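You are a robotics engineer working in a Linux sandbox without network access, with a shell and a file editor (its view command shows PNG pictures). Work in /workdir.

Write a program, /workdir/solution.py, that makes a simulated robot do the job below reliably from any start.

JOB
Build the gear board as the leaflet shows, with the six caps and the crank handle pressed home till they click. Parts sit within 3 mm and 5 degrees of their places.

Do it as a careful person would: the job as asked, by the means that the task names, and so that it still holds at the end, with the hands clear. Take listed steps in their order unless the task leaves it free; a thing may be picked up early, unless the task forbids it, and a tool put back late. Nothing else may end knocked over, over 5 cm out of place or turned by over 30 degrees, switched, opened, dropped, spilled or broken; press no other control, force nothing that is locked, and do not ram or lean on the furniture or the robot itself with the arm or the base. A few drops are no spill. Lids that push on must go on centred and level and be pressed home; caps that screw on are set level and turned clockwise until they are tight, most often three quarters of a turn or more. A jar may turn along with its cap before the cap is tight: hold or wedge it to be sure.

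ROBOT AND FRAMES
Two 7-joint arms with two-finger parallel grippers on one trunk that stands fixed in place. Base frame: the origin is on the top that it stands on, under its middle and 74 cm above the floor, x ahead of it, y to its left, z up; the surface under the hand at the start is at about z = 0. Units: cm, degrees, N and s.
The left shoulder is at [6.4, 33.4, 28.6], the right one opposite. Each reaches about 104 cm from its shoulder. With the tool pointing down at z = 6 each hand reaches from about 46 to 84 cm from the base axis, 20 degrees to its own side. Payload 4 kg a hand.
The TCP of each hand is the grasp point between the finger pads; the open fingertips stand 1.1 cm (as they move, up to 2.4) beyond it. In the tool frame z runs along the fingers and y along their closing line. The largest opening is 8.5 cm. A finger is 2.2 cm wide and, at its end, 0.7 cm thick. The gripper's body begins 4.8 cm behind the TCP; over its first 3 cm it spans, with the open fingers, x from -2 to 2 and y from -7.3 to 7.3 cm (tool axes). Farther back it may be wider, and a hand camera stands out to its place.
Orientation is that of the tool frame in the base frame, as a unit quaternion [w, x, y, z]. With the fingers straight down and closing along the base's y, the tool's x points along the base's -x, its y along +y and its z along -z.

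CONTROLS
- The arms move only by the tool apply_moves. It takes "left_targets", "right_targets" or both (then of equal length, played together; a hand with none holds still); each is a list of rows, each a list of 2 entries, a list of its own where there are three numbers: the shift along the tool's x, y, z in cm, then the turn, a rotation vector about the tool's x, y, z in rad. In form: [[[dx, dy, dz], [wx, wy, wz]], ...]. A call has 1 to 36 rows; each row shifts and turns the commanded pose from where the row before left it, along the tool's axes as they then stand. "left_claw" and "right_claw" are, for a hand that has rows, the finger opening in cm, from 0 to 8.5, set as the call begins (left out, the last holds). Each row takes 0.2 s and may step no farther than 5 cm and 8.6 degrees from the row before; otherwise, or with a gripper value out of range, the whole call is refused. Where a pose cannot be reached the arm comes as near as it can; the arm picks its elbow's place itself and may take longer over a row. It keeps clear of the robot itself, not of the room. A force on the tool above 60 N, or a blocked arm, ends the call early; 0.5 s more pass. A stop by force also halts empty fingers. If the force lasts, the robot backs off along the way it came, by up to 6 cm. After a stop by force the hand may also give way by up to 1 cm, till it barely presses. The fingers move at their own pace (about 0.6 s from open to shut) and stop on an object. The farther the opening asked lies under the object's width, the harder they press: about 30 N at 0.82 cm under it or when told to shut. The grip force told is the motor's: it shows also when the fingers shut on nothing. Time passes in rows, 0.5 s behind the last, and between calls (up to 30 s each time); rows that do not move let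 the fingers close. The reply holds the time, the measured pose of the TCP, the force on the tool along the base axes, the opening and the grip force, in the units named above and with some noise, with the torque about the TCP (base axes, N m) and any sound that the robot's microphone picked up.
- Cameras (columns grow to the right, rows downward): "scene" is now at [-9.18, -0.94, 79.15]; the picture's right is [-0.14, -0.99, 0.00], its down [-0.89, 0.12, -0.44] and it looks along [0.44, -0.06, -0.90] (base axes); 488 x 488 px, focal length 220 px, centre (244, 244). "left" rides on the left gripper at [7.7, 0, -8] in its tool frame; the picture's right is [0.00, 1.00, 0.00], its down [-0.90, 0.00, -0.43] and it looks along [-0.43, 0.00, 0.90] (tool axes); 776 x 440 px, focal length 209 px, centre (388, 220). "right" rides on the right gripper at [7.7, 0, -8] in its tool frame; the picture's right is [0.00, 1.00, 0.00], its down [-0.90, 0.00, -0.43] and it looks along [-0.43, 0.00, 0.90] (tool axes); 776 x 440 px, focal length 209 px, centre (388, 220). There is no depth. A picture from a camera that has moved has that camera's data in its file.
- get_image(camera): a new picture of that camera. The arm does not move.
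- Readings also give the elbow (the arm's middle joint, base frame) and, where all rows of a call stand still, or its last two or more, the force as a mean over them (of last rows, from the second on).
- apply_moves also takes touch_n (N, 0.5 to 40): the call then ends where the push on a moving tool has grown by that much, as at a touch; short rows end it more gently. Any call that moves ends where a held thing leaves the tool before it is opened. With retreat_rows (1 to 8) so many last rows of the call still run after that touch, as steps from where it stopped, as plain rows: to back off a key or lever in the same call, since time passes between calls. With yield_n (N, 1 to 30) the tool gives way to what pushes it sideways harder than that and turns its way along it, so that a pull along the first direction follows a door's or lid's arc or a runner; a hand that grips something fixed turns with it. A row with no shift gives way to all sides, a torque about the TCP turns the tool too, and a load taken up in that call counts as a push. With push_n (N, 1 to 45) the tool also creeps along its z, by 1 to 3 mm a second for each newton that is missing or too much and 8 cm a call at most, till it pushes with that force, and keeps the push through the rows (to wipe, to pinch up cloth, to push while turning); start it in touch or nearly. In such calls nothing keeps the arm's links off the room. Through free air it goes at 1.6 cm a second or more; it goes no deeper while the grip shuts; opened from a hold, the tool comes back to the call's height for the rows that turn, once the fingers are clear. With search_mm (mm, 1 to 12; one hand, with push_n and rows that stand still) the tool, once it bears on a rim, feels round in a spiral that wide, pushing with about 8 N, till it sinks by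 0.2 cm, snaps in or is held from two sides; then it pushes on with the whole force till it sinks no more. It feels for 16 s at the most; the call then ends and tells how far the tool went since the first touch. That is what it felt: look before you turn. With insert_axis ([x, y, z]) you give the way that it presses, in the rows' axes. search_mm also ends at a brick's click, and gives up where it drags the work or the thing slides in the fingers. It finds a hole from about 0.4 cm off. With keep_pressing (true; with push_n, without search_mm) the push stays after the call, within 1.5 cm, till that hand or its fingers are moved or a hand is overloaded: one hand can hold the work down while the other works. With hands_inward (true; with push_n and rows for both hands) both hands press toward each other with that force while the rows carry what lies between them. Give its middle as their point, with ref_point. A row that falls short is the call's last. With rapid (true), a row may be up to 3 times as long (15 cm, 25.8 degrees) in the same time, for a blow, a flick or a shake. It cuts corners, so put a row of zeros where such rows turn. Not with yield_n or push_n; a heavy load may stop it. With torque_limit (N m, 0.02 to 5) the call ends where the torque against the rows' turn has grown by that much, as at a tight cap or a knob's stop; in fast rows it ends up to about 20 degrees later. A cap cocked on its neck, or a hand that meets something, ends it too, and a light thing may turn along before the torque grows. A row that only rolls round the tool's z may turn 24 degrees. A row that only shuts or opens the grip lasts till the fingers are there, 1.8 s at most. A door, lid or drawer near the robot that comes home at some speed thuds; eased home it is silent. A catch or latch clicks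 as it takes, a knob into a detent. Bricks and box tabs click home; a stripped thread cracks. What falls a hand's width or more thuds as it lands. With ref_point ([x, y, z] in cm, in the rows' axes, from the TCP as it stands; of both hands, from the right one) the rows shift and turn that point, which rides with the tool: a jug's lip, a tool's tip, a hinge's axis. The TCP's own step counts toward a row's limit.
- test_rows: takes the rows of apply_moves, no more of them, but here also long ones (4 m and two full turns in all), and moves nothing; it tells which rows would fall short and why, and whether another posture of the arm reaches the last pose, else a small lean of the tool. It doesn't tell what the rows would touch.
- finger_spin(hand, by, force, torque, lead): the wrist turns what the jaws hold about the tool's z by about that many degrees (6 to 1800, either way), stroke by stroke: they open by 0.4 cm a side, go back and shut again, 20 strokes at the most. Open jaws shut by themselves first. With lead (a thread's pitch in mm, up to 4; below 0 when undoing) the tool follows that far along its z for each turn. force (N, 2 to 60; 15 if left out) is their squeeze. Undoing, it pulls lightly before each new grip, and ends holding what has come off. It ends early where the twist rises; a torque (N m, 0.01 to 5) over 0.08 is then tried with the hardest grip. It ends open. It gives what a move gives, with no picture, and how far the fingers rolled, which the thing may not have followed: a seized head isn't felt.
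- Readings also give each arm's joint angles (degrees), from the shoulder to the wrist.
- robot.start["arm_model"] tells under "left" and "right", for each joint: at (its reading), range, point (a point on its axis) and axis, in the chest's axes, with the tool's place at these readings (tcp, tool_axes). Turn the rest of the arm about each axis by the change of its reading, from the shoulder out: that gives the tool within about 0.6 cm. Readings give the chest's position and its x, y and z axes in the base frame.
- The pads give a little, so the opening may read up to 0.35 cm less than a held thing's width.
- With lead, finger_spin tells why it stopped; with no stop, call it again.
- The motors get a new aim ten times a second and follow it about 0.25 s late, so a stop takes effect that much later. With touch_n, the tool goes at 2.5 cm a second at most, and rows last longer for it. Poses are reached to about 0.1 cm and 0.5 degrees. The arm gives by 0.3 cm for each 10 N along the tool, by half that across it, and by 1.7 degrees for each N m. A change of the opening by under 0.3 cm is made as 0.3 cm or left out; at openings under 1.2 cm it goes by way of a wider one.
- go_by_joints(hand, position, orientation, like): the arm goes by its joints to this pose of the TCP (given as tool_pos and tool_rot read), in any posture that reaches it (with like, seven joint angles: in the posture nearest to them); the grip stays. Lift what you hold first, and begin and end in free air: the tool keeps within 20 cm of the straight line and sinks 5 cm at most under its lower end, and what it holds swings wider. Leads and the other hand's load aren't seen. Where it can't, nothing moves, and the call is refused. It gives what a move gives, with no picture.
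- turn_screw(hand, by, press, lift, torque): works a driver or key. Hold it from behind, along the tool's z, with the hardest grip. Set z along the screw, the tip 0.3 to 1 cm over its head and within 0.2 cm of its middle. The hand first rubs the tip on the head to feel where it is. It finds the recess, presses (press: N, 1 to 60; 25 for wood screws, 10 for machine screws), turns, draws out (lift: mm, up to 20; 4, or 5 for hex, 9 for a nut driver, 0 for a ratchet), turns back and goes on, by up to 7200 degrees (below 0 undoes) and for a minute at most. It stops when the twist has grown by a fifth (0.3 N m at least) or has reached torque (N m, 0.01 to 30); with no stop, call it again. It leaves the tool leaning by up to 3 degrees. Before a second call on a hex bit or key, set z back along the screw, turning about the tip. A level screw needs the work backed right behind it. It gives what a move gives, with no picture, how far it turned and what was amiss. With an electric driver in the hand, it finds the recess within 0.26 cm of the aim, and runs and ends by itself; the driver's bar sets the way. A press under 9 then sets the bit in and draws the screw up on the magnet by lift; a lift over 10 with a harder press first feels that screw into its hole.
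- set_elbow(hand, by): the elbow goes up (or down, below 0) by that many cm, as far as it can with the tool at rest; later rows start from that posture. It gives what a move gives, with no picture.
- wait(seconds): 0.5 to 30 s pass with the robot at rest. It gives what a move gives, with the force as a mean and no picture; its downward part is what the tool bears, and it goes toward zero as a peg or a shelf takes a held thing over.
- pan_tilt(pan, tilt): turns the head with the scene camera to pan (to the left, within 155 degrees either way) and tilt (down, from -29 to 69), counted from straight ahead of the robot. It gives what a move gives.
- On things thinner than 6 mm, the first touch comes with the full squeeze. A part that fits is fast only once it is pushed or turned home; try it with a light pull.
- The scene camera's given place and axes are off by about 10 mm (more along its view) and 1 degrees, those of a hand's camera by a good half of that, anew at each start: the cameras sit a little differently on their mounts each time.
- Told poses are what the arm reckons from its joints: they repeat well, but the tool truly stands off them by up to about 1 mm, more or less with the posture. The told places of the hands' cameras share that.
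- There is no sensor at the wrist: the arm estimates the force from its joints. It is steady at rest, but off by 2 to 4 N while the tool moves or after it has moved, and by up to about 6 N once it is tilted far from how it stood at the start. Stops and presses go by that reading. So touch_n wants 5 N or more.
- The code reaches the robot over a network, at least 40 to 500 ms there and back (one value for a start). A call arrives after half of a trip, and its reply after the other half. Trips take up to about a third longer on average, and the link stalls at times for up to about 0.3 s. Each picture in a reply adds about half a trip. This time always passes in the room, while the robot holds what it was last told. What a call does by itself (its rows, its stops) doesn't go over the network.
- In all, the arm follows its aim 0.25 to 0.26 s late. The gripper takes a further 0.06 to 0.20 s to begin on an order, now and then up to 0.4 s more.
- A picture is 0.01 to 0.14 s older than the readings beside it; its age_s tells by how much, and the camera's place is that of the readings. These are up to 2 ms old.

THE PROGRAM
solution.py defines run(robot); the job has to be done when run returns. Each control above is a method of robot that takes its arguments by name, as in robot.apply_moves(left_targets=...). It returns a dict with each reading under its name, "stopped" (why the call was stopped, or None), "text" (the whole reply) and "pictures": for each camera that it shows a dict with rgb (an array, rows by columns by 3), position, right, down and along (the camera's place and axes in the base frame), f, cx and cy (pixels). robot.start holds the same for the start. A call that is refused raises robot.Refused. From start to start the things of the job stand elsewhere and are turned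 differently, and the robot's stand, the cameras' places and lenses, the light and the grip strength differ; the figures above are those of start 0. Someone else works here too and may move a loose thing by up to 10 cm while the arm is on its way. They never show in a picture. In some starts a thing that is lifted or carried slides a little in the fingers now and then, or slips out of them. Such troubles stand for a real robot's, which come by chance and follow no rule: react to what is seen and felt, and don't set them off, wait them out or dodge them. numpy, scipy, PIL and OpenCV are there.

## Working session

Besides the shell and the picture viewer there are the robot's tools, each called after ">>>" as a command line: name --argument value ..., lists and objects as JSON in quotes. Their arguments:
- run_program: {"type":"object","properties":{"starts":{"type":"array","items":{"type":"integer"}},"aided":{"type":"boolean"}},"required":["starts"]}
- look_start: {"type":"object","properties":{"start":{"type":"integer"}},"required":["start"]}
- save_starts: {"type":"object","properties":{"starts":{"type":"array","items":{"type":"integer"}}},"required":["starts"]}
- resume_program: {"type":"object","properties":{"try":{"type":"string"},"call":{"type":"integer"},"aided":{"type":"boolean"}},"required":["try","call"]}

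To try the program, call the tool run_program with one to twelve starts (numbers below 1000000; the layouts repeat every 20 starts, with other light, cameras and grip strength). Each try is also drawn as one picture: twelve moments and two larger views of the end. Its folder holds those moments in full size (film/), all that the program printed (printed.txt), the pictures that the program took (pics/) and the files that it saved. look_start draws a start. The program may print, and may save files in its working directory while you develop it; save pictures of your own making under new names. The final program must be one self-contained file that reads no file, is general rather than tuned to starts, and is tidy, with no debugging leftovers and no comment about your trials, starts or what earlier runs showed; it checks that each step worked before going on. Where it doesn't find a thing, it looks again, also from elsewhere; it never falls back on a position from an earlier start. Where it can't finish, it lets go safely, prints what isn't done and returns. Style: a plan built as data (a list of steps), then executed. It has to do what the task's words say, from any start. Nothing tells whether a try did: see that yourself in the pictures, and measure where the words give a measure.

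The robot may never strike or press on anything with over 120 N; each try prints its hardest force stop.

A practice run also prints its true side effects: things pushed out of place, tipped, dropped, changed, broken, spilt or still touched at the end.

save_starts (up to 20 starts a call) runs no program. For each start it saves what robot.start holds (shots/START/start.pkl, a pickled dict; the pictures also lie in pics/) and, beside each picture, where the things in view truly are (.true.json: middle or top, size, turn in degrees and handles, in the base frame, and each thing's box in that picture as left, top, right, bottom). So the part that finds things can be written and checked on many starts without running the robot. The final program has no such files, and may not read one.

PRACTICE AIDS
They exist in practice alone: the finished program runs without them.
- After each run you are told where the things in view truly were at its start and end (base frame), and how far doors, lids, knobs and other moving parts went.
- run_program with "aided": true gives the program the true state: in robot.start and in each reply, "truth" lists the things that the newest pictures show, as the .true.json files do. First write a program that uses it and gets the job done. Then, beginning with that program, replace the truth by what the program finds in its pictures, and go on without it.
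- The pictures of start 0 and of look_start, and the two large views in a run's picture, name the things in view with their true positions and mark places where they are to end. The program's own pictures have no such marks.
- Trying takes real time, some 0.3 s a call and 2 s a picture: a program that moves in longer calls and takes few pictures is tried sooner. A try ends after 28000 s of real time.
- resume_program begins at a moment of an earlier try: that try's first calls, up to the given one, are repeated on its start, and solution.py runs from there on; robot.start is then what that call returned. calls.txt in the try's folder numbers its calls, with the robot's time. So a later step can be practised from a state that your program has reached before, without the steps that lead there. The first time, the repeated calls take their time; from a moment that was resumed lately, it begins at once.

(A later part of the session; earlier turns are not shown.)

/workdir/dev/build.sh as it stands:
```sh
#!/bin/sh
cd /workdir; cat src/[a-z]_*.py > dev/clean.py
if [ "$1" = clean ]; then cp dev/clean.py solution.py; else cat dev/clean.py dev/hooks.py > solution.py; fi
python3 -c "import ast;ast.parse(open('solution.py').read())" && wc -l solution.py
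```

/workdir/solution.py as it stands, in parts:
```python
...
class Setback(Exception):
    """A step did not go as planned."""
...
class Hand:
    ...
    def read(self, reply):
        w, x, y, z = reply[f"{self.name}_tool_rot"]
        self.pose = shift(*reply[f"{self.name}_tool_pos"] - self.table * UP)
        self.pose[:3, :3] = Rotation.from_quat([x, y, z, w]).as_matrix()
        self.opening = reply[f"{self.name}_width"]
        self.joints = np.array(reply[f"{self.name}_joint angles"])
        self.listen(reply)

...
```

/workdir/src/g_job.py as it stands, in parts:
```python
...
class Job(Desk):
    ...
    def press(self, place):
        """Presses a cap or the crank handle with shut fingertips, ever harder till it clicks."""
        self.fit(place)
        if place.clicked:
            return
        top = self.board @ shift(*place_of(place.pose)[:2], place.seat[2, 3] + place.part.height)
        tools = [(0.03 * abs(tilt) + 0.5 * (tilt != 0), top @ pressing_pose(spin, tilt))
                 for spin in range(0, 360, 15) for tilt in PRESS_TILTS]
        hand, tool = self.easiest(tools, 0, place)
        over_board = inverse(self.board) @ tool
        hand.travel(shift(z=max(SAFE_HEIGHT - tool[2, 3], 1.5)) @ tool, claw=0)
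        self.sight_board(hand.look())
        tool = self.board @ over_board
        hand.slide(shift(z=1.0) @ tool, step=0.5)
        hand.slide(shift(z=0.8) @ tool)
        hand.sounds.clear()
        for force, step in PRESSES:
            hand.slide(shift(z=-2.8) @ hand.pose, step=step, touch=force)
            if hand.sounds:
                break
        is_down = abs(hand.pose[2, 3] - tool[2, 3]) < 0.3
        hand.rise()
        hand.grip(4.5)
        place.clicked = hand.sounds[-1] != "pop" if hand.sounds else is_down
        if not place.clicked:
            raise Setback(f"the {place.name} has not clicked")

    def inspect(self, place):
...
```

>>> run_program --starts '[100,101,102,103,104,105,106,107,108,109,110,111]'

```text
start 100: the program ran to its end; ended at 921 s after 416 calls; force stops 0; side effects: none; picture: runs/022_start100/film.png
truly, at the start (base frame, cm): gear board middle [30.0, -9.9, 3.0], turned -90.0 degrees; blue gear middle [36.6, 18.5, 1.7], turned -84.0 degrees; yellow gear middle [36.0, 29.7, 1.7], turned -47.0 degrees; green gear middle [39.2, -34.3, 1.7], turned -17.0 degrees; red gear middle [24.7, 16.3, 1.7], turned 27.0 degrees; purple gear middle [26.3, -33.8, 1.7], turned 57.0 degrees; orange gear middle [24.1, 27.9, 1.7], turned 101.0 degrees; peg cap middle [23.9, -41.5, 1.2], turned -136.0 degrees; peg cap middle [23.7, -47.3, 1.2], turned -136.0 degrees; peg cap middle [29.5, -41.6, 1.2], turned -136.0 degrees; peg cap middle [29.3, -47.4, 1.2], turned -136.0 degrees; peg cap middle [35.1, -41.7, 1.2], turned -136.0 degrees; peg cap middle [34.9, -47.5, 1.2], turned -136.0 degrees; crank handle middle [40.4, -47.4, 3.3], turned -136.0 degrees; grey cap tray middle [32.1, -40.2, 0.8], turned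 -91.0 degrees; leaflet middle [57.0, -9.9, 13.3], turned -90.0 degrees
truly, at the end (base frame, cm): gear board middle [30.0, -9.9, 3.0], turned -90.0 degrees; blue gear middle [27.8, -0.1, 3.7], turned 169.0 degrees; yellow gear middle [32.4, -4.2, 3.7], turned -130.0 degrees; green gear middle [29.9, -8.6, 3.7], turned 24.0 degrees; red gear middle [33.4, -13.0, 3.7], turned 127.0 degrees; purple gear middle [29.3, -15.6, 3.7], turned 24.0 degrees; orange gear middle [27.7, -20.4, 3.7], turned 110.0 degrees; peg cap middle [32.3, -4.2, 5.9], turned -64.0 degrees; peg cap middle [29.3, -15.7, 5.9], turned -64.0 degrees; peg cap middle [27.8, -0.1, 5.9], turned -78.0 degrees; peg cap middle [33.4, -13.1, 5.9], turned -76.0 degrees; peg cap middle [29.9, -8.7, 5.9], turned -77.0 degrees; peg cap middle [27.7, -20.5, 5.9], turned -77.0 degrees; crank handle middle [25.3, 0.4, 5.2], turned -158.0 degrees; grey cap tray middle [32.1, -40.2, 0.8], turned -91.0 degrees; grey gear tray middle [30.1, 22.9, 0.7], turned -84.0 degrees
fit cap of the blue gear: the cap is no longer where it was
The gear board is built.

start 101: the program ran to its end; ended at 975 s after 429 calls; force stops 0; side effects: none; picture: runs/022_start101/film.png
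truly, at the start (base frame, cm): gear board middle [26.4, -20.5, 3.0], turned -90.0 degrees; blue gear middle [35.0, 5.0, 1.7], turned -90.0 degrees; yellow gear middle [35.5, 16.2, 1.7], turned -53.0 degrees; green gear middle [36.0, -45.1, 1.7], turned -16.0 degrees; red gear middle [23.0, 4.0, 1.7], turned 21.0 degrees; purple gear middle [23.0, -44.8, 1.7], turned 58.0 degrees; orange gear middle [23.5, 15.6, 1.7], turned 95.0 degrees; peg cap middle [26.4, -52.6, 1.2], turned -135.0 degrees; peg cap middle [26.4, -58.4, 1.2], turned -135.0 degrees; peg cap middle [32.0, -52.6, 1.2], turned -135.0 degrees; peg cap middle [32.0, -58.4, 1.2], turned -135.0 degrees; crank handle middle [37.5, -58.1, 3.3], turned -135.0 degrees; leaflet middle [53.5, -20.5, 13.3], turned -90.0 degrees; grey cap tray middle [29.0, -51.1, 0.8], turned -90.0 degrees; grey gear tray middle [29.0, 10.0, 0.7], turned -90.0 degrees
truly, at the end (base frame, cm): gear board middle [26.4, -20.5, 3.0], turned -90.0 degrees; blue gear middle [24.2, -10.7, 3.7], turned 170.0 degrees; yellow gear middle [28.8, -14.8, 3.7], turned -85.0 degrees; green gear middle [26.3, -19.2, 3.7], turned 26.0 degrees; red gear middle [29.8, -23.6, 3.7], turned 19.0 degrees; purple gear middle [25.7, -26.2, 3.7], turned 107.0 degrees; orange gear middle [24.1, -31.1, 3.7], turned 175.0 degrees; peg cap middle [28.7, -14.7, 5.9], turned -76.0 degrees; peg cap middle [24.1, -31.1, 5.9], turned -63.0 degrees; peg cap middle [24.2, -10.7, 5.9], turned -51.0 degrees; peg cap middle [29.8, -23.7, 5.9], turned -63.0 degrees; peg cap middle [26.3, -19.3, 5.9], turned -63.0 degrees; peg cap middle [25.7, -26.2, 5.9], turned -76.0 degrees; crank handle middle [21.6, -10.2, 5.2], turned -145.0 degrees; grey cap tray middle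 [29.0, -51.1, 0.8], turned -90.0 degrees; grey gear tray middle [29.0, 10.0, 0.7], turned -90.0 degrees
truly, parts that move: swing speed dial turns from 0 (shut) to 120 (open) degrees: 0 at the start, 0 to 0 on the way, 0 at the end
fit red gear: the red gear is no longer where it was
The gear board is built.

start 102: the program ran to its end; ended at 761 s after 388 calls; force stops 0; side effects: none; picture: runs/022_start102/film.png
truly, at the start (base frame, cm): gear board middle [30.0, 11.3, 3.0], turned -90.0 degrees; blue gear middle [36.9, 37.2, 1.7], turned -86.0 degrees; yellow gear middle [36.7, 48.4, 1.7], turned -49.0 degrees; green gear middle [39.5, -13.2, 1.7], turned -16.0 degrees; red gear middle [25.0, 35.4, 1.7], turned 25.0 degrees; purple gear middle [26.6, -13.0, 1.7], turned 58.0 degrees; orange gear middle [24.8, 47.0, 1.7], turned 99.0 degrees; peg cap middle [24.3, -20.7, 1.2], turned -135.0 degrees; peg cap middle [24.3, -26.5, 1.2], turned -135.0 degrees; peg cap middle [29.9, -20.7, 1.2], turned -135.0 degrees; peg cap middle [29.9, -26.5, 1.2], turned -135.0 degrees; peg cap middle [35.5, -20.7, 1.2], turned -135.0 degrees; peg cap middle [35.5, -26.5, 1.2], turned -135.0 degrees; crank handle middle [41.0, -26.2, 3.3], turned -135.0 degrees; leaflet middle [57.0, 11.3, 13.3], turned -90.0 degrees; grey cap tray middle [32.5, -19.2, 0.8], turned -90.0 degrees
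truly, at the end (base frame, cm): gear board middle [30.0, 11.3, 3.0], turned -90.0 degrees; blue gear middle [27.9, 21.1, 3.7], turned 170.0 degrees; yellow gear middle [32.4, 17.1, 3.7], turned -176.0 degrees; green gear middle [29.9, 12.5, 3.7], turned -8.0 degrees; red gear middle [33.3, 8.1, 3.7], turned -54.0 degrees; purple gear middle [29.3, 5.6, 3.7], turned 66.0 degrees; orange gear middle [27.6, 0.8, 3.7], turned 76.0 degrees; peg cap middle [29.9, 12.5, 5.9], turned -124.0 degrees; peg cap middle [29.3, 5.6, 5.9], turned 177.0 degrees; peg cap middle [27.8, 21.1, 5.9], turned -135.0 degrees; peg cap middle [33.4, 8.1, 5.9], turned 177.0 degrees; peg cap middle [32.4, 17.0, 5.9], turned -160.0 degrees; peg cap middle [27.7, 0.7, 5.9], turned -88.0 degrees; crank handle middle [25.3, 21.6, 5.2], turned 165.0 degrees; grey gear tray middle [30.6, 41.8, 0.7], turned -86.0 degrees; grey cap tray middle [32.5, -19.3, 0.8], turned -90.0 degrees
The gear board is built.

start 103: the program ran to its end; ended at 809 s after 410 calls; force stops 0; side effects: none; picture: runs/022_start103/film.png
truly, at the start (base frame, cm): gear board middle [22.9, -17.0, 3.0], turned -90.0 degrees; blue gear middle [31.1, 10.1, 1.7], turned -88.0 degrees; yellow gear middle [31.2, 21.3, 1.7], turned -51.0 degrees; green gear middle [32.5, -41.5, 1.7], turned -16.0 degrees; red gear middle [19.1, 8.6, 1.7], turned 23.0 degrees; purple gear middle [19.5, -41.3, 1.7], turned 58.0 degrees; orange gear middle [19.2, 20.2, 1.7], turned 97.0 degrees; peg cap middle [17.3, -49.0, 1.2], turned -135.0 degrees; peg cap middle [17.3, -54.8, 1.2], turned -135.0 degrees; peg cap middle [22.9, -49.0, 1.2], turned -135.0 degrees; peg cap middle [22.9, -54.8, 1.2], turned -135.0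 degrees; peg cap middle [28.5, -49.0, 1.2], turned -135.0 degrees; peg cap middle [28.5, -54.8, 1.2], turned -135.0 degrees; crank handle middle [34.0, -54.5, 3.3], turned -135.0 degrees; leaflet middle [50.0, -17.0, 13.3], turned -90.0 degrees; grey cap tray middle [25.5, -47.5, 0.8], turned -90.0 degrees
truly, at the end (base frame, cm): gear board middle [22.9, -17.0, 3.0], turned -90.0 degrees; blue gear middle [20.7, -7.2, 3.7], turned 170.0 degrees; yellow gear middle [25.3, -11.3, 3.7], turned -131.0 degrees; green gear middle [22.9, -15.8, 3.7], turned 23.0 degrees; red gear middle [26.3, -20.2, 3.7], turned 163.0 degrees; purple gear middle [22.2, -22.7, 3.7], turned 107.0 degrees; orange gear middle [20.6, -27.6, 3.7], turned -152.0 degrees; peg cap middle [22.9, -15.8, 5.9], turned -38.0 degrees; peg cap middle [20.6, -27.6, 5.9], turned -50.0 degrees; peg cap middle [20.7, -7.2, 5.9], turned -171.0 degrees; peg cap middle [26.3, -20.2, 5.9], turned -51.0 degrees; peg cap middle [25.3, -11.3, 5.9], turned -51.0 degrees; peg cap middle [22.2, -22.8, 5.9], turned -63.0 degrees; crank handle middle [18.2, -6.8, 5.2], turned -148.0 degrees; grey cap tray middle [25.5, -47.5, 0.8], turned -90.0 degrees; grey gear tray middle [24.9, 14.8, 0.7], turned -88.0 degrees
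The gear board is built.

start 104: the program ran to its end; ended at 793 s after 393 calls; force stops 0; side effects: none; picture: runs/022_start104/film.png
truly, at the start (base frame, cm): gear board middle [30.0, -17.0, 3.0], turned -90.0 degrees; blue gear middle [38.3, 11.3, 1.7], turned -82.0 degrees; yellow gear middle [37.3, 22.5, 1.7], turned -45.0 degrees; green gear middle [39.5, -41.5, 1.7], turned -16.0 degrees; red gear middle [26.6, 8.7, 1.7], turned 29.0 degrees; purple gear middle [26.6, -41.3, 1.7], turned 58.0 degrees; orange gear middle [25.5, 20.2, 1.7], turned 103.0 degrees; peg cap middle [24.3, -49.0, 1.2], turned -135.0 degrees; peg cap middle [24.3, -54.8, 1.2], turned -135.0 degrees; peg cap middle [29.9, -49.0, 1.2], turned -135.0 degrees; peg cap middle [29.9, -54.8, 1.2], turned -135.0 degrees; peg cap middle [35.5, -49.0, 1.2], turned -135.0 degrees; peg cap middle [35.5, -54.8, 1.2], turned -135.0 degrees; crank handle middle [41.0, -54.5, 3.3], turned -135.0 degrees; grey cap tray middle [32.5, -47.5, 0.8], turned -90.0 degrees; leaflet middle [57.0, -17.0, 13.3], turned -90.0 degrees
truly, at the end (base frame, cm): gear board middle [30.0, -17.0, 3.0], turned -90.0 degrees; blue gear middle [27.8, -7.2, 3.7], turned 169.0 degrees; yellow gear middle [32.3, -11.3, 3.7], turned -130.0 degrees; green gear middle [29.9, -15.8, 3.7], turned 24.0 degrees; red gear middle [33.4, -20.2, 3.7], turned 163.0 degrees; purple gear middle [29.3, -22.6, 3.7], turned 66.0 degrees; orange gear middle [27.7, -27.6, 3.7], turned -153.0 degrees; peg cap middle [29.9, -15.7, 5.9], turned -64.0 degrees; peg cap middle [27.7, -27.6, 5.9], turned -75.0 degrees; peg cap middle [27.8, -7.2, 5.9], turned -63.0 degrees; peg cap middle [33.4, -20.2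, 5.9], turned -75.0 degrees; peg cap middle [32.3, -11.2, 5.9], turned -64.0 degrees; peg cap middle [29.3, -22.7, 5.9], turned -76.0 degrees; crank handle middle [25.3, -6.7, 5.2], turned -157.0 degrees; grey cap tray middle [32.5, -47.5, 0.8], turned -90.0 degrees; grey gear tray middle [31.7, 15.5, 0.7], turned -82.0 degrees
The gear board is built.

start 105: the program ran to its end; ended at 947 s after 396 calls; force stops 0; side effects: none; picture: runs/022_start105/film.png
truly, at the start (base frame, cm): gear board middle [26.4, -13.4, 3.0], turned -90.0 degrees; blue gear middle [35.3, 14.5, 1.7], turned -84.0 degrees; yellow gear middle [34.7, 25.6, 1.7], turned -47.0 degrees; green gear middle [36.0, -38.0, 1.7], turned -16.0 degrees; red gear middle [23.5, 12.2, 1.7], turned 27.0 degrees; purple gear middle [23.0, -37.7, 1.7], turned 58.0 degrees; orange gear middle [22.8, 23.8, 1.7], turned 101.0 degrees; peg cap middle [20.8, -45.5, 1.2], turned -135.0 degrees; peg cap middle [20.8, -51.3, 1.2], turned -135.0 degrees; peg cap middle [26.4, -45.5, 1.2], turned -135.0 degrees; peg cap middle [26.4, -51.3, 1.2], turned -135.0 degrees; peg cap middle [32.0, -45.5, 1.2], turned -135.0 degrees; peg cap middle [32.0, -51.3, 1.2], turned -135.0 degrees; crank handle middle [37.5, -51.0, 3.3], turned -135.0 degrees; leaflet middle [53.8, -13.4, 13.3], turned -91.0 degrees; grey cap tray middle [29.0, -44.0, 0.8], turned -90.0 degrees
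truly, at the end (base frame, cm): gear board middle [26.4, -13.4, 3.0], turned -90.0 degrees; blue gear middle [24.3, -3.6, 3.7], turned 168.0 degrees; yellow gear middle [28.8, -7.7, 3.7], turned -130.0 degrees; green gear middle [26.3, -12.2, 3.7], turned 24.0 degrees; red gear middle [29.8, -16.6, 3.7], turned 19.0 degrees; purple gear middle [25.7, -19.1, 3.7], turned 107.0 degrees; orange gear middle [24.2, -24.0, 3.7], turned 142.0 degrees; peg cap middle [28.8, -7.7, 5.9], turned -51.0 degrees; peg cap middle [25.7, -19.2, 5.9], turned -50.0 degrees; peg cap middle [24.2, -3.6, 5.9], turned -63.0 degrees; peg cap middle [29.8, -16.6, 5.9], turned -63.0 degrees; peg cap middle [26.4, -12.2, 5.9], turned -75.0 degrees; peg cap middle [24.1, -24.0, 5.9], turned -63.0 degrees; crank handle middle [21.7, -3.1, 5.2], turned -157.0 degrees; grey cap tray middle [29.0, -44.0, 0.8], turned -90.0 degrees; grey gear tray middle [28.8, 18.8, 0.7], turned -84.0 degrees
The gear board is built.

start 106: the program ran to its end; ended at 1025 s after 435 calls; force stops 0; side effects: none; picture: runs/022_start106/film.png
truly, at the start (base frame, cm): gear board middle [30.0, -9.9, 3.0], turned -90.0 degrees; blue gear middle [36.7, 15.2, 1.7], turned -85.0 degrees; yellow gear middle [36.3, 26.4, 1.7], turned -48.0 degrees; green gear middle [39.5, -34.4, 1.7], turned -16.0 degrees; red gear middle [24.8, 13.2, 1.7], turned 26.0 degrees; purple gear middle [26.6, -34.2, 1.7], turned 58.0 degrees; orange gear middle [24.4, 24.8, 1.7], turned 100.0 degrees; peg cap middle [24.3, -41.9, 1.2], turned -135.0 degrees; peg cap middle [24.3, -47.7, 1.2], turned -135.0 degrees; peg cap middle [29.9, -41.9, 1.2], turned -135.0 degrees; peg cap middle [29.9, -47.7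, 1.2], turned -135.0 degrees; peg cap middle [35.5, -41.9, 1.2], turned -135.0 degrees; peg cap middle [35.5, -47.7, 1.2], turned -135.0 degrees; crank handle middle [41.0, -47.4, 3.3], turned -135.0 degrees; leaflet middle [57.0, -9.9, 13.3], turned -90.0 degrees; grey cap tray middle [32.5, -40.4, 0.8], turned -90.0 degrees
truly, at the end (base frame, cm): gear board middle [30.0, -9.9, 3.0], turned -90.0 degrees; blue gear middle [27.8, -0.1, 3.7], turned 167.0 degrees; yellow gear middle [32.3, -4.1, 3.7], turned -129.0 degrees; green gear middle [29.9, -8.6, 3.7], turned 23.0 degrees; red gear middle [33.3, -13.1, 3.7], turned -17.0 degrees; purple gear middle [29.4, -15.6, 3.7], turned 26.0 degrees; orange gear middle [27.6, -20.4, 3.7], turned 142.0 degrees; peg cap middle [32.3, -4.2, 5.9], turned -63.0 degrees; peg cap middle [27.7, -20.5, 5.9], turned -63.0 degrees; peg cap middle [27.8, -0.1, 5.9], turned -64.0 degrees; peg cap middle [33.4, -13.1, 5.9], turned -75.0 degrees; peg cap middle [29.9, -8.7, 5.9], turned -76.0 degrees; peg cap middle [29.3, -15.7, 5.9], turned -75.0 degrees; grey cap tray middle [32.5, -40.4, 0.8], turned -90.0 degrees; grey gear tray middle [30.3, 19.7, 0.7], turned -85.0 degrees
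fit yellow gear: stopped in row 6 (left hand): the held thing left the tool; the commanded pose is now the measured one
fit red gear: the red gear is no longer where it was
The gear board is built.

start 107: the program ran to its end; ended at 775 s after 390 calls; force stops 0; side effects: none; picture: runs/022_start107/film.png
truly, at the start (base frame, cm): gear board middle [30.0, -9.9, 3.0], turned -90.0 degrees; blue gear middle [38.7, 16.8, 1.7], turned -90.0 degrees; yellow gear middle [39.2, 28.0, 1.7], turned -53.0 degrees; green gear middle [39.5, -34.4, 1.7], turned -16.0 degrees; red gear middle [26.6, 15.9, 1.7], turned 21.0 degrees; purple gear middle [26.6, -34.2, 1.7], turned 58.0 degrees; orange gear middle [27.2, 27.4, 1.7], turned 95.0 degrees; peg cap middle [24.3, -41.9, 1.2], turned -135.0 degrees; peg cap middle [24.3, -47.7, 1.2], turned -135.0 degrees; peg cap middle [29.9, -41.9, 1.2], turned -135.0 degrees; peg cap middle [29.9, -47.7, 1.2], turned -135.0 degrees; peg cap middle [35.5, -41.9, 1.2], turned -135.0 degrees; peg cap middle [35.5, -47.7, 1.2], turned -135.0 degrees; crank handle middle [41.0, -47.4, 3.3], turned -135.0 degrees; leaflet middle [57.0, -9.9, 13.3], turned -90.0 degrees; grey cap tray middle [32.5, -40.4, 0.8], turned -90.0 degrees
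truly, at the end (base frame, cm): gear board middle [30.0, -9.9, 3.0], turned -90.0 degrees; blue gear middle [27.8, -0.1, 3.7], turned 169.0 degrees; yellow gear middle [32.3, -4.2, 3.7], turned -129.0 degrees; green gear middle [29.9, -8.7, 3.7], turned 23.0 degrees; red gear middle [33.3, -13.0, 3.7], turned 127.0 degrees; purple gear middle [29.3, -15.6, 3.7], turned 25.0 degrees; orange gear middle [27.7, -20.5, 3.7], turned 110.0 degrees; peg cap middle [29.9, -8.7, 5.9], turned -64.0 degrees; peg cap middle [27.7, -20.5, 5.9], turned -63.0 degrees; peg cap middle [27.7, -0.1, 5.9], turned -63.0 degrees; peg cap middle [33.4, -13.1, 5.9], turned -75.0 degrees; peg cap middle [32.3, -4.2, 5.9], turned -76.0 degrees; peg cap middle [29.2, -15.7, 5.9], turned -75.0 degrees; crank handle middle [25.2, 0.4, 5.2], turned -173.0 degrees; grey cap tray middle [32.5, -40.4, 0.8], turned -90.0 degrees; grey gear tray middle [32.7, 21.8, 0.7], turned -90.0 degrees
The gear board is built.

start 108: the program ran to its end; ended at 827 s after 394 calls; force stops 0; side effects: none; picture: runs/022_start108/film.png
truly, at the start (base frame, cm): gear board middle [30.0, -17.0, 3.0], turned -90.0 degrees; blue gear middle [37.9, 9.7, 1.7], turned -89.0 degrees; yellow gear middle [38.2, 20.9, 1.7], turned -52.0 degrees; green gear middle [39.5, -41.5, 1.7], turned -16.0 degrees; red gear middle [25.9, 8.5, 1.7], turned 22.0 degrees; purple gear middle [26.6, -41.3, 1.7], turned 58.0 degrees; orange gear middle [26.2, 20.1, 1.7], turned 96.0 degrees; peg cap middle [24.3, -49.0, 1.2], turned -135.0 degrees; peg cap middle [24.3, -54.8, 1.2], turned -135.0 degrees; peg cap middle [29.9, -49.0, 1.2], turned -135.0 degrees; peg cap middle [29.9, -54.8, 1.2],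 turned -135.0 degrees; peg cap middle [35.5, -49.0, 1.2], turned -135.0 degrees; peg cap middle [35.5, -54.8, 1.2], turned -135.0 degrees; crank handle middle [41.0, -54.5, 3.3], turned -135.0 degrees; leaflet middle [57.0, -17.0, 13.3], turned -90.0 degrees; grey cap tray middle [32.5, -47.5, 0.8], turned -90.0 degrees
truly, at the end (base frame, cm): gear board middle [30.0, -17.0, 3.0], turned -90.0 degrees; blue gear middle [27.8, -7.2, 3.7], turned 171.0 degrees; yellow gear middle [32.3, -11.2, 3.7], turned -132.0 degrees; green gear middle [29.9, -15.7, 3.7], turned 24.0 degrees; red gear middle [33.4, -20.1, 3.7], turned 163.0 degrees; purple gear middle [29.3, -22.6, 3.7], turned 66.0 degrees; orange gear middle [27.6, -27.6, 3.7], turned -153.0 degrees; peg cap middle [32.3, -11.2, 5.9], turned -51.0 degrees; peg cap middle [29.2, -22.7, 5.9], turned -63.0 degrees; peg cap middle [27.7, -7.2, 5.9], turned -63.0 degrees; peg cap middle [33.4, -20.1, 5.9], turned -75.0 degrees; peg cap middle [29.9, -15.7, 5.9], turned -75.0 degrees; peg cap middle [27.7, -27.6, 5.9], turned -87.0 degrees; crank handle middle [25.2, -6.7, 5.2], turned -156.0 degrees; grey cap tray middle [32.5, -47.5, 0.8], turned -90.0 degrees; grey gear tray middle [31.8, 14.6, 0.7], turned -89.0 degrees
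The gear board is built.

start 109: the program ran to its end; ended at 901 s after 421 calls; force stops 0; side effects: none; picture: runs/022_start109/film.png
truly, at the start (base frame, cm): gear board middle [30.0, 11.3, 3.0], turned -90.0 degrees; blue gear middle [38.5, 36.9, 1.7], turned -90.0 degrees; yellow gear middle [39.0, 48.1, 1.7], turned -53.0 degrees; green gear middle [39.5, -13.2, 1.7], turned -16.0 degrees; red gear middle [26.5, 35.9, 1.7], turned 21.0 degrees; purple gear middle [26.6, -13.0, 1.7], turned 58.0 degrees; orange gear middle [27.0, 47.4, 1.7], turned 95.0 degrees; peg cap middle [24.3, -20.7, 1.2], turned -135.0 degrees; peg cap middle [24.3, -26.5, 1.2], turned -135.0 degrees; peg cap middle [29.9, -20.7, 1.2], turned -135.0 degrees; peg cap middle [29.9, -26.5, 1.2], turned -135.0 degrees; peg cap middle [35.5, -20.7, 1.2], turned -135.0 degrees; peg cap middle [35.5, -26.5, 1.2], turned -135.0 degrees; crank handle middle [41.0, -26.2, 3.3], turned -135.0 degrees; grey cap tray middle [32.5, -19.2, 0.8], turned -90.0 degrees; leaflet middle [57.4, 11.2, 13.3], turned -89.0 degrees
truly, at the end (base frame, cm): gear board middle [29.9, 11.3, 3.0], turned -90.0 degrees; blue gear middle [27.7, 21.1, 3.7], turned 169.0 degrees; yellow gear middle [32.2, 17.1, 3.7], turned -128.0 degrees; green gear middle [29.8, 12.5, 3.7], turned -6.0 degrees; red gear middle [33.2, 8.1, 3.7], turned -52.0 degrees; purple gear middle [29.3, 5.6, 3.7], turned 67.0 degrees; orange gear middle [27.6, 0.7, 3.7], turned 78.0 degrees; peg cap middle [32.2, 17.0, 5.9], turned -123.0 degrees; peg cap middle [29.2, 5.5, 5.9], turned 177.0 degrees; peg cap middle [27.7, 21.1, 5.9], turned -135.0 degrees; peg cap middle [33.3, 8.1, 5.9], turned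 177.0 degrees; peg cap middle [29.8, 12.5, 5.9], turned -158.0 degrees; peg cap middle [27.6, 0.7, 5.9], turned -88.0 degrees; crank handle middle [25.2, 21.6, 5.2], turned 166.0 degrees; grey gear tray middle [32.5, 41.9, 0.7], turned -90.0 degrees; grey cap tray middle [32.5, -19.2, 0.8], turned -90.0 degrees
fit yellow gear: the yellow gear is no longer where it was
The gear board is built.

start 110: the program ran to its end; ended at 828 s after 400 calls; force stops 0; side effects: none; picture: runs/022_start110/film.png
truly, at the start (base frame, cm): gear board middle [26.4, -20.5, 3.0], turned -90.0 degrees; blue gear middle [33.1, 5.8, 1.7], turned -84.0 degrees; yellow gear middle [32.5, 17.0, 1.7], turned -47.0 degrees; green gear middle [36.0, -45.1, 1.7], turned -16.0 degrees; red gear middle [21.2, 3.7, 1.7], turned 27.0 degrees; purple gear middle [23.0, -44.8, 1.7], turned 58.0 degrees; orange gear middle [20.6, 15.2, 1.7], turned 101.0 degrees; peg cap middle [20.8, -52.6, 1.2], turned -135.0 degrees; peg cap middle [20.8, -58.4, 1.2], turned -135.0 degrees; peg cap middle [26.4, -52.6, 1.2], turned -135.0 degrees; peg cap middle [26.4, -58.4, 1.2], turned -135.0 degrees; peg cap middle [32.0, -52.6, 1.2], turned -135.0 degrees; peg cap middle [32.0, -58.4, 1.2], turned -135.0 degrees; crank handle middle [37.5, -58.1, 3.3], turned -135.0 degrees; leaflet middle [53.1, -19.5, 13.3], turned -92.0 degrees; grey cap tray middle [29.0, -51.1, 0.8], turned -90.0 degrees
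truly, at the end (base frame, cm): gear board middle [26.4, -20.5, 3.0], turned -90.0 degrees; blue gear middle [24.3, -10.7, 3.7], turned 168.0 degrees; yellow gear middle [28.8, -14.8, 3.7], turned -87.0 degrees; green gear middle [26.4, -19.3, 3.7], turned 24.0 degrees; red gear middle [29.9, -23.7, 3.7], turned 163.0 degrees; purple gear middle [25.7, -26.3, 3.7], turned 106.0 degrees; orange gear middle [24.1, -31.1, 3.7], turned 175.0 degrees; peg cap middle [26.4, -19.3, 6.0], turned -63.0 degrees; peg cap middle [24.1, -31.1, 5.9], turned -63.0 degrees; peg cap middle [24.3, -10.7, 6.0], turned -50.0 degrees; peg cap middle [29.8, -23.7, 5.9], turned -63.0 degrees; peg cap middle [28.8, -14.8, 5.9], turned -62.0 degrees; peg cap middle [25.7, -26.3, 5.9], turned -75.0 degrees; crank handle middle [21.8, -10.2, 5.2], turned -145.0 degrees; grey cap tray middle [29.0, -51.0, 0.8], turned -90.0 degrees; grey gear tray middle [26.6, 10.2, 0.7], turned -84.0 degrees
truly, parts that move: swing speed dial turns from 0 (shut) to 120 (open) degrees: 0 at the start, 0 to 0 on the way, 0 at the end
The gear board is built.

start 111: the program ran to its end; ended at 847 s after 386 calls; force stops 0; side effects: none; picture: runs/022_start111/film.png
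truly, at the start (base frame, cm): gear board middle [30.0, 11.3, 3.0], turned -90.0 degrees; blue gear middle [38.1, 37.5, 1.7], turned -88.0 degrees; yellow gear middle [38.2, 48.7, 1.7], turned -51.0 degrees; green gear middle [39.5, -13.2, 1.7], turned -16.0 degrees; red gear middle [26.1, 36.0, 1.7], turned 23.0 degrees; purple gear middle [26.6, -13.0, 1.7], turned 58.0 degrees; orange gear middle [26.2, 47.6, 1.7], turned 97.0 degrees; peg cap middle [24.3, -20.7, 1.2], turned -135.0 degrees; peg cap middle [24.3, -26.5, 1.2], turned -135.0 degrees; peg cap middle [29.9, -20.7, 1.2], turned -135.0 degrees; peg cap middle [29.9, -26.5, 1.2], turned -135.0 degrees; peg cap middle [35.5, -20.7, 1.2], turned -135.0 degrees; peg cap middle [35.5, -26.5, 1.2], turned -135.0 degrees; crank handle middle [41.0, -26.2, 3.3], turned -135.0 degrees; leaflet middle [57.0, 11.3, 13.3], turned -90.0 degrees; grey cap tray middle [32.5, -19.2, 0.8], turned -90.0 degrees
truly, at the end (base frame, cm): gear board middle [29.9, 11.3, 3.0], turned -90.0 degrees; blue gear middle [27.8, 21.1, 3.7], turned 170.0 degrees; yellow gear middle [32.3, 17.0, 3.7], turned -130.0 degrees; green gear middle [29.8, 12.5, 3.7], turned -7.0 degrees; red gear middle [33.3, 8.2, 3.7], turned -53.0 degrees; purple gear middle [29.2, 5.6, 3.7], turned 67.0 degrees; orange gear middle [27.6, 0.7, 3.7], turned 77.0 degrees; peg cap middle [32.3, 17.0, 5.9], turned -123.0 degrees; peg cap middle [27.7, 0.7, 5.9], turned -159.0 degrees; peg cap middle [27.7, 21.1, 5.9], turned -148.0 degrees; peg cap middle [33.3, 8.1, 5.9], turned 166.0 degrees; peg cap middle [29.9, 12.5, 5.9], turned -158.0 degrees; peg cap middle [29.2, 5.5, 5.9], turned 94.0 degrees; crank handle middle [25.2, 21.5, 5.2], turned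 131.0 degrees; grey gear tray middle [31.9, 42.2, 0.7], turned -88.0 degrees
The gear board is built.
```

```bash
cd /workdir && ls runs/022_start106 && cmp solution.py dev/clean.py && head -5 runs/022_start106/calls.txt | cut -c1-200; for d in runs/022_*; do echo $d $(grep -o -i 'snap\|click\|pop\|thud' $d/calls.txt | sort | uniq -c | tr '\n' ' '); done; ls runs/022_start106/pics | tail -8
```

```text
calls.txt
film
film.png
pics
printed.txt
solution.py
1 0.3 s get_image
2 5.9 s apply_moves
3 12.2 s apply_moves
4 12.5 s get_image
5 15.6 s apply_moves
runs/022_start100
runs/022_start101
runs/022_start102
runs/022_start103
runs/022_start104
runs/022_start105
runs/022_start106
runs/022_start107
runs/022_start108
runs/022_start109
runs/022_start110
runs/022_start111
480_right.json
480_right.png
482_right.json
482_right.png
484_right.json
484_right.png
486_right.json
486_right.png
```

View /workdir/runs/022_start106/film.png

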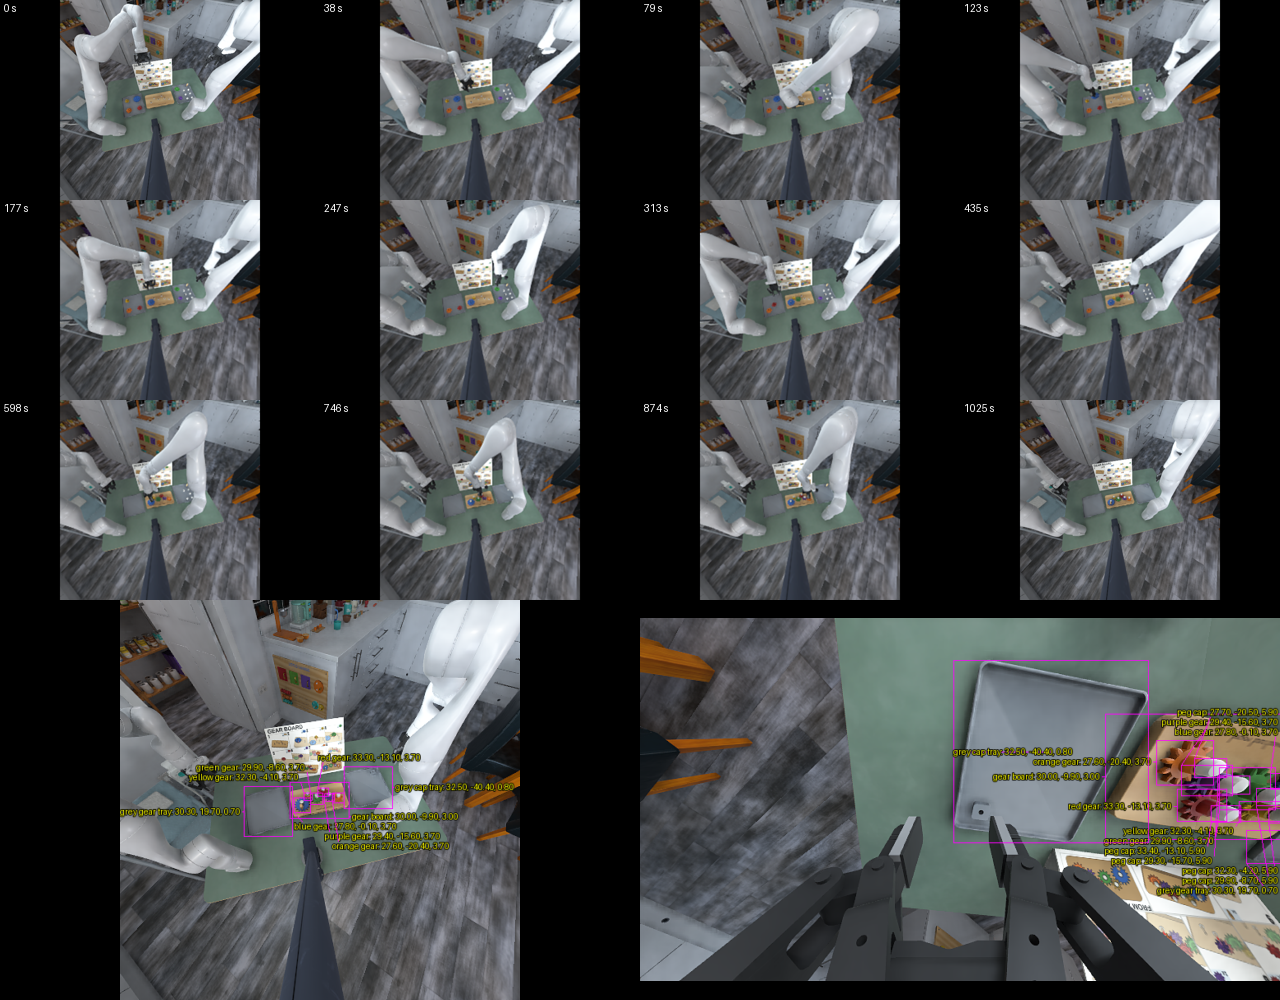

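```bash
cd /workdir && python3 - <<'E'
from PIL import Image
import glob
ims=[]
for s in (106,110):
    fs=sorted(glob.glob(f'runs/022_start{s}/pics/*_right.png'))
    print(s,fs[-1], fs[-7])
    for f in (fs[-1], fs[-6]):
        ims.append(Image.open(f).convert('RGB').crop((238,20,538,260)).resize((750,600),Image.LANCZOS))
W=Image.new('RGB',(1500,1200))
for i,im in enumerate(ims): W.paste(im,((i%2)*750,(i//2)*600))
W.save('/tmp/end022.png')
E
```

```text
106 runs/022_start106/pics/486_right.png runs/022_start106/pics/474_right.png
110 runs/022_start110/pics/444_right.png runs/022_start110/pics/432_right.png
```

View /tmp/end022.png

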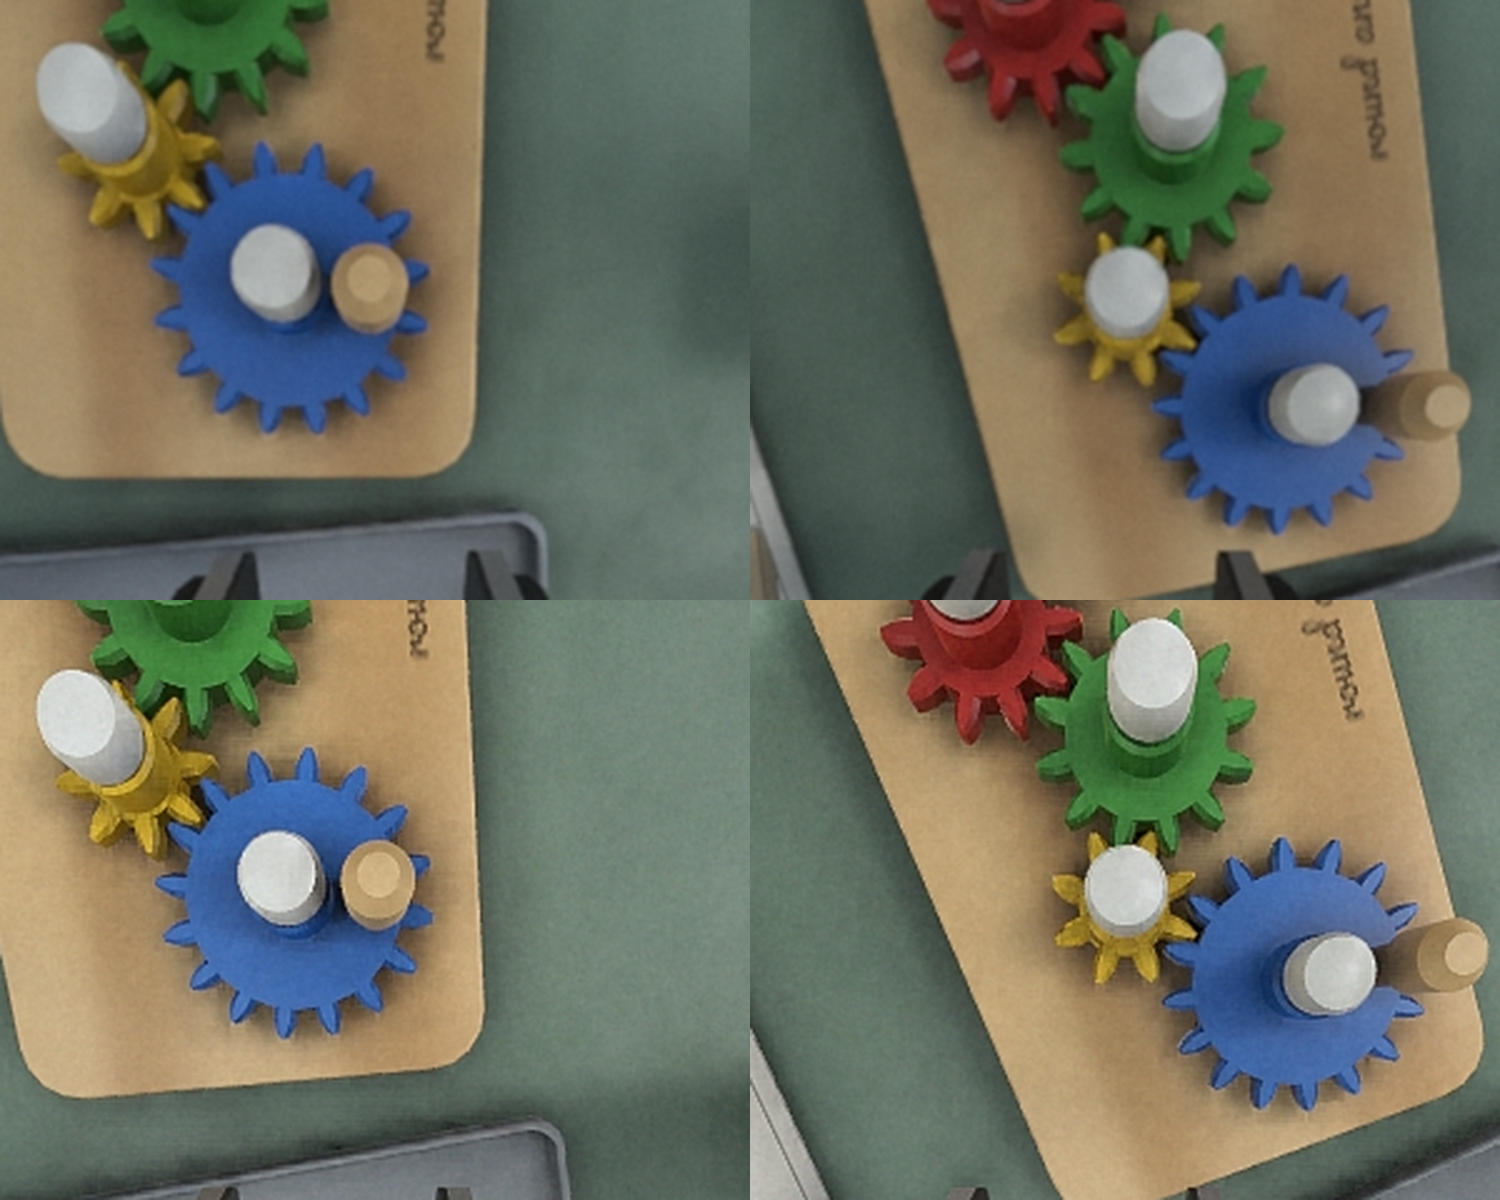

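```bash
cd /workdir && cp solution.py /tmp/solution_022.py && python3 - <<'E'
f='/workdir/src/g_job.py'
s=open(f).read()
old='''            raise Setback(f"the {place.name} has not clicked")
'''
new=old+'''        if not hand.sounds:
            print(f"The {place.name} is pressed fully down, but no click was heard.")
'''
assert s.count(old)==1
if 'no click was heard' not in s:
    open(f,'w').write(s.replace(old,new))
E
dev/build.sh clean && diff /tmp/solution_022.py solution.py
```

```text
1566 solution.py
1522a1523,1524
>         if not hand.sounds:
>             print(f"The {place.name} is pressed fully down, but no click was heard.")
```

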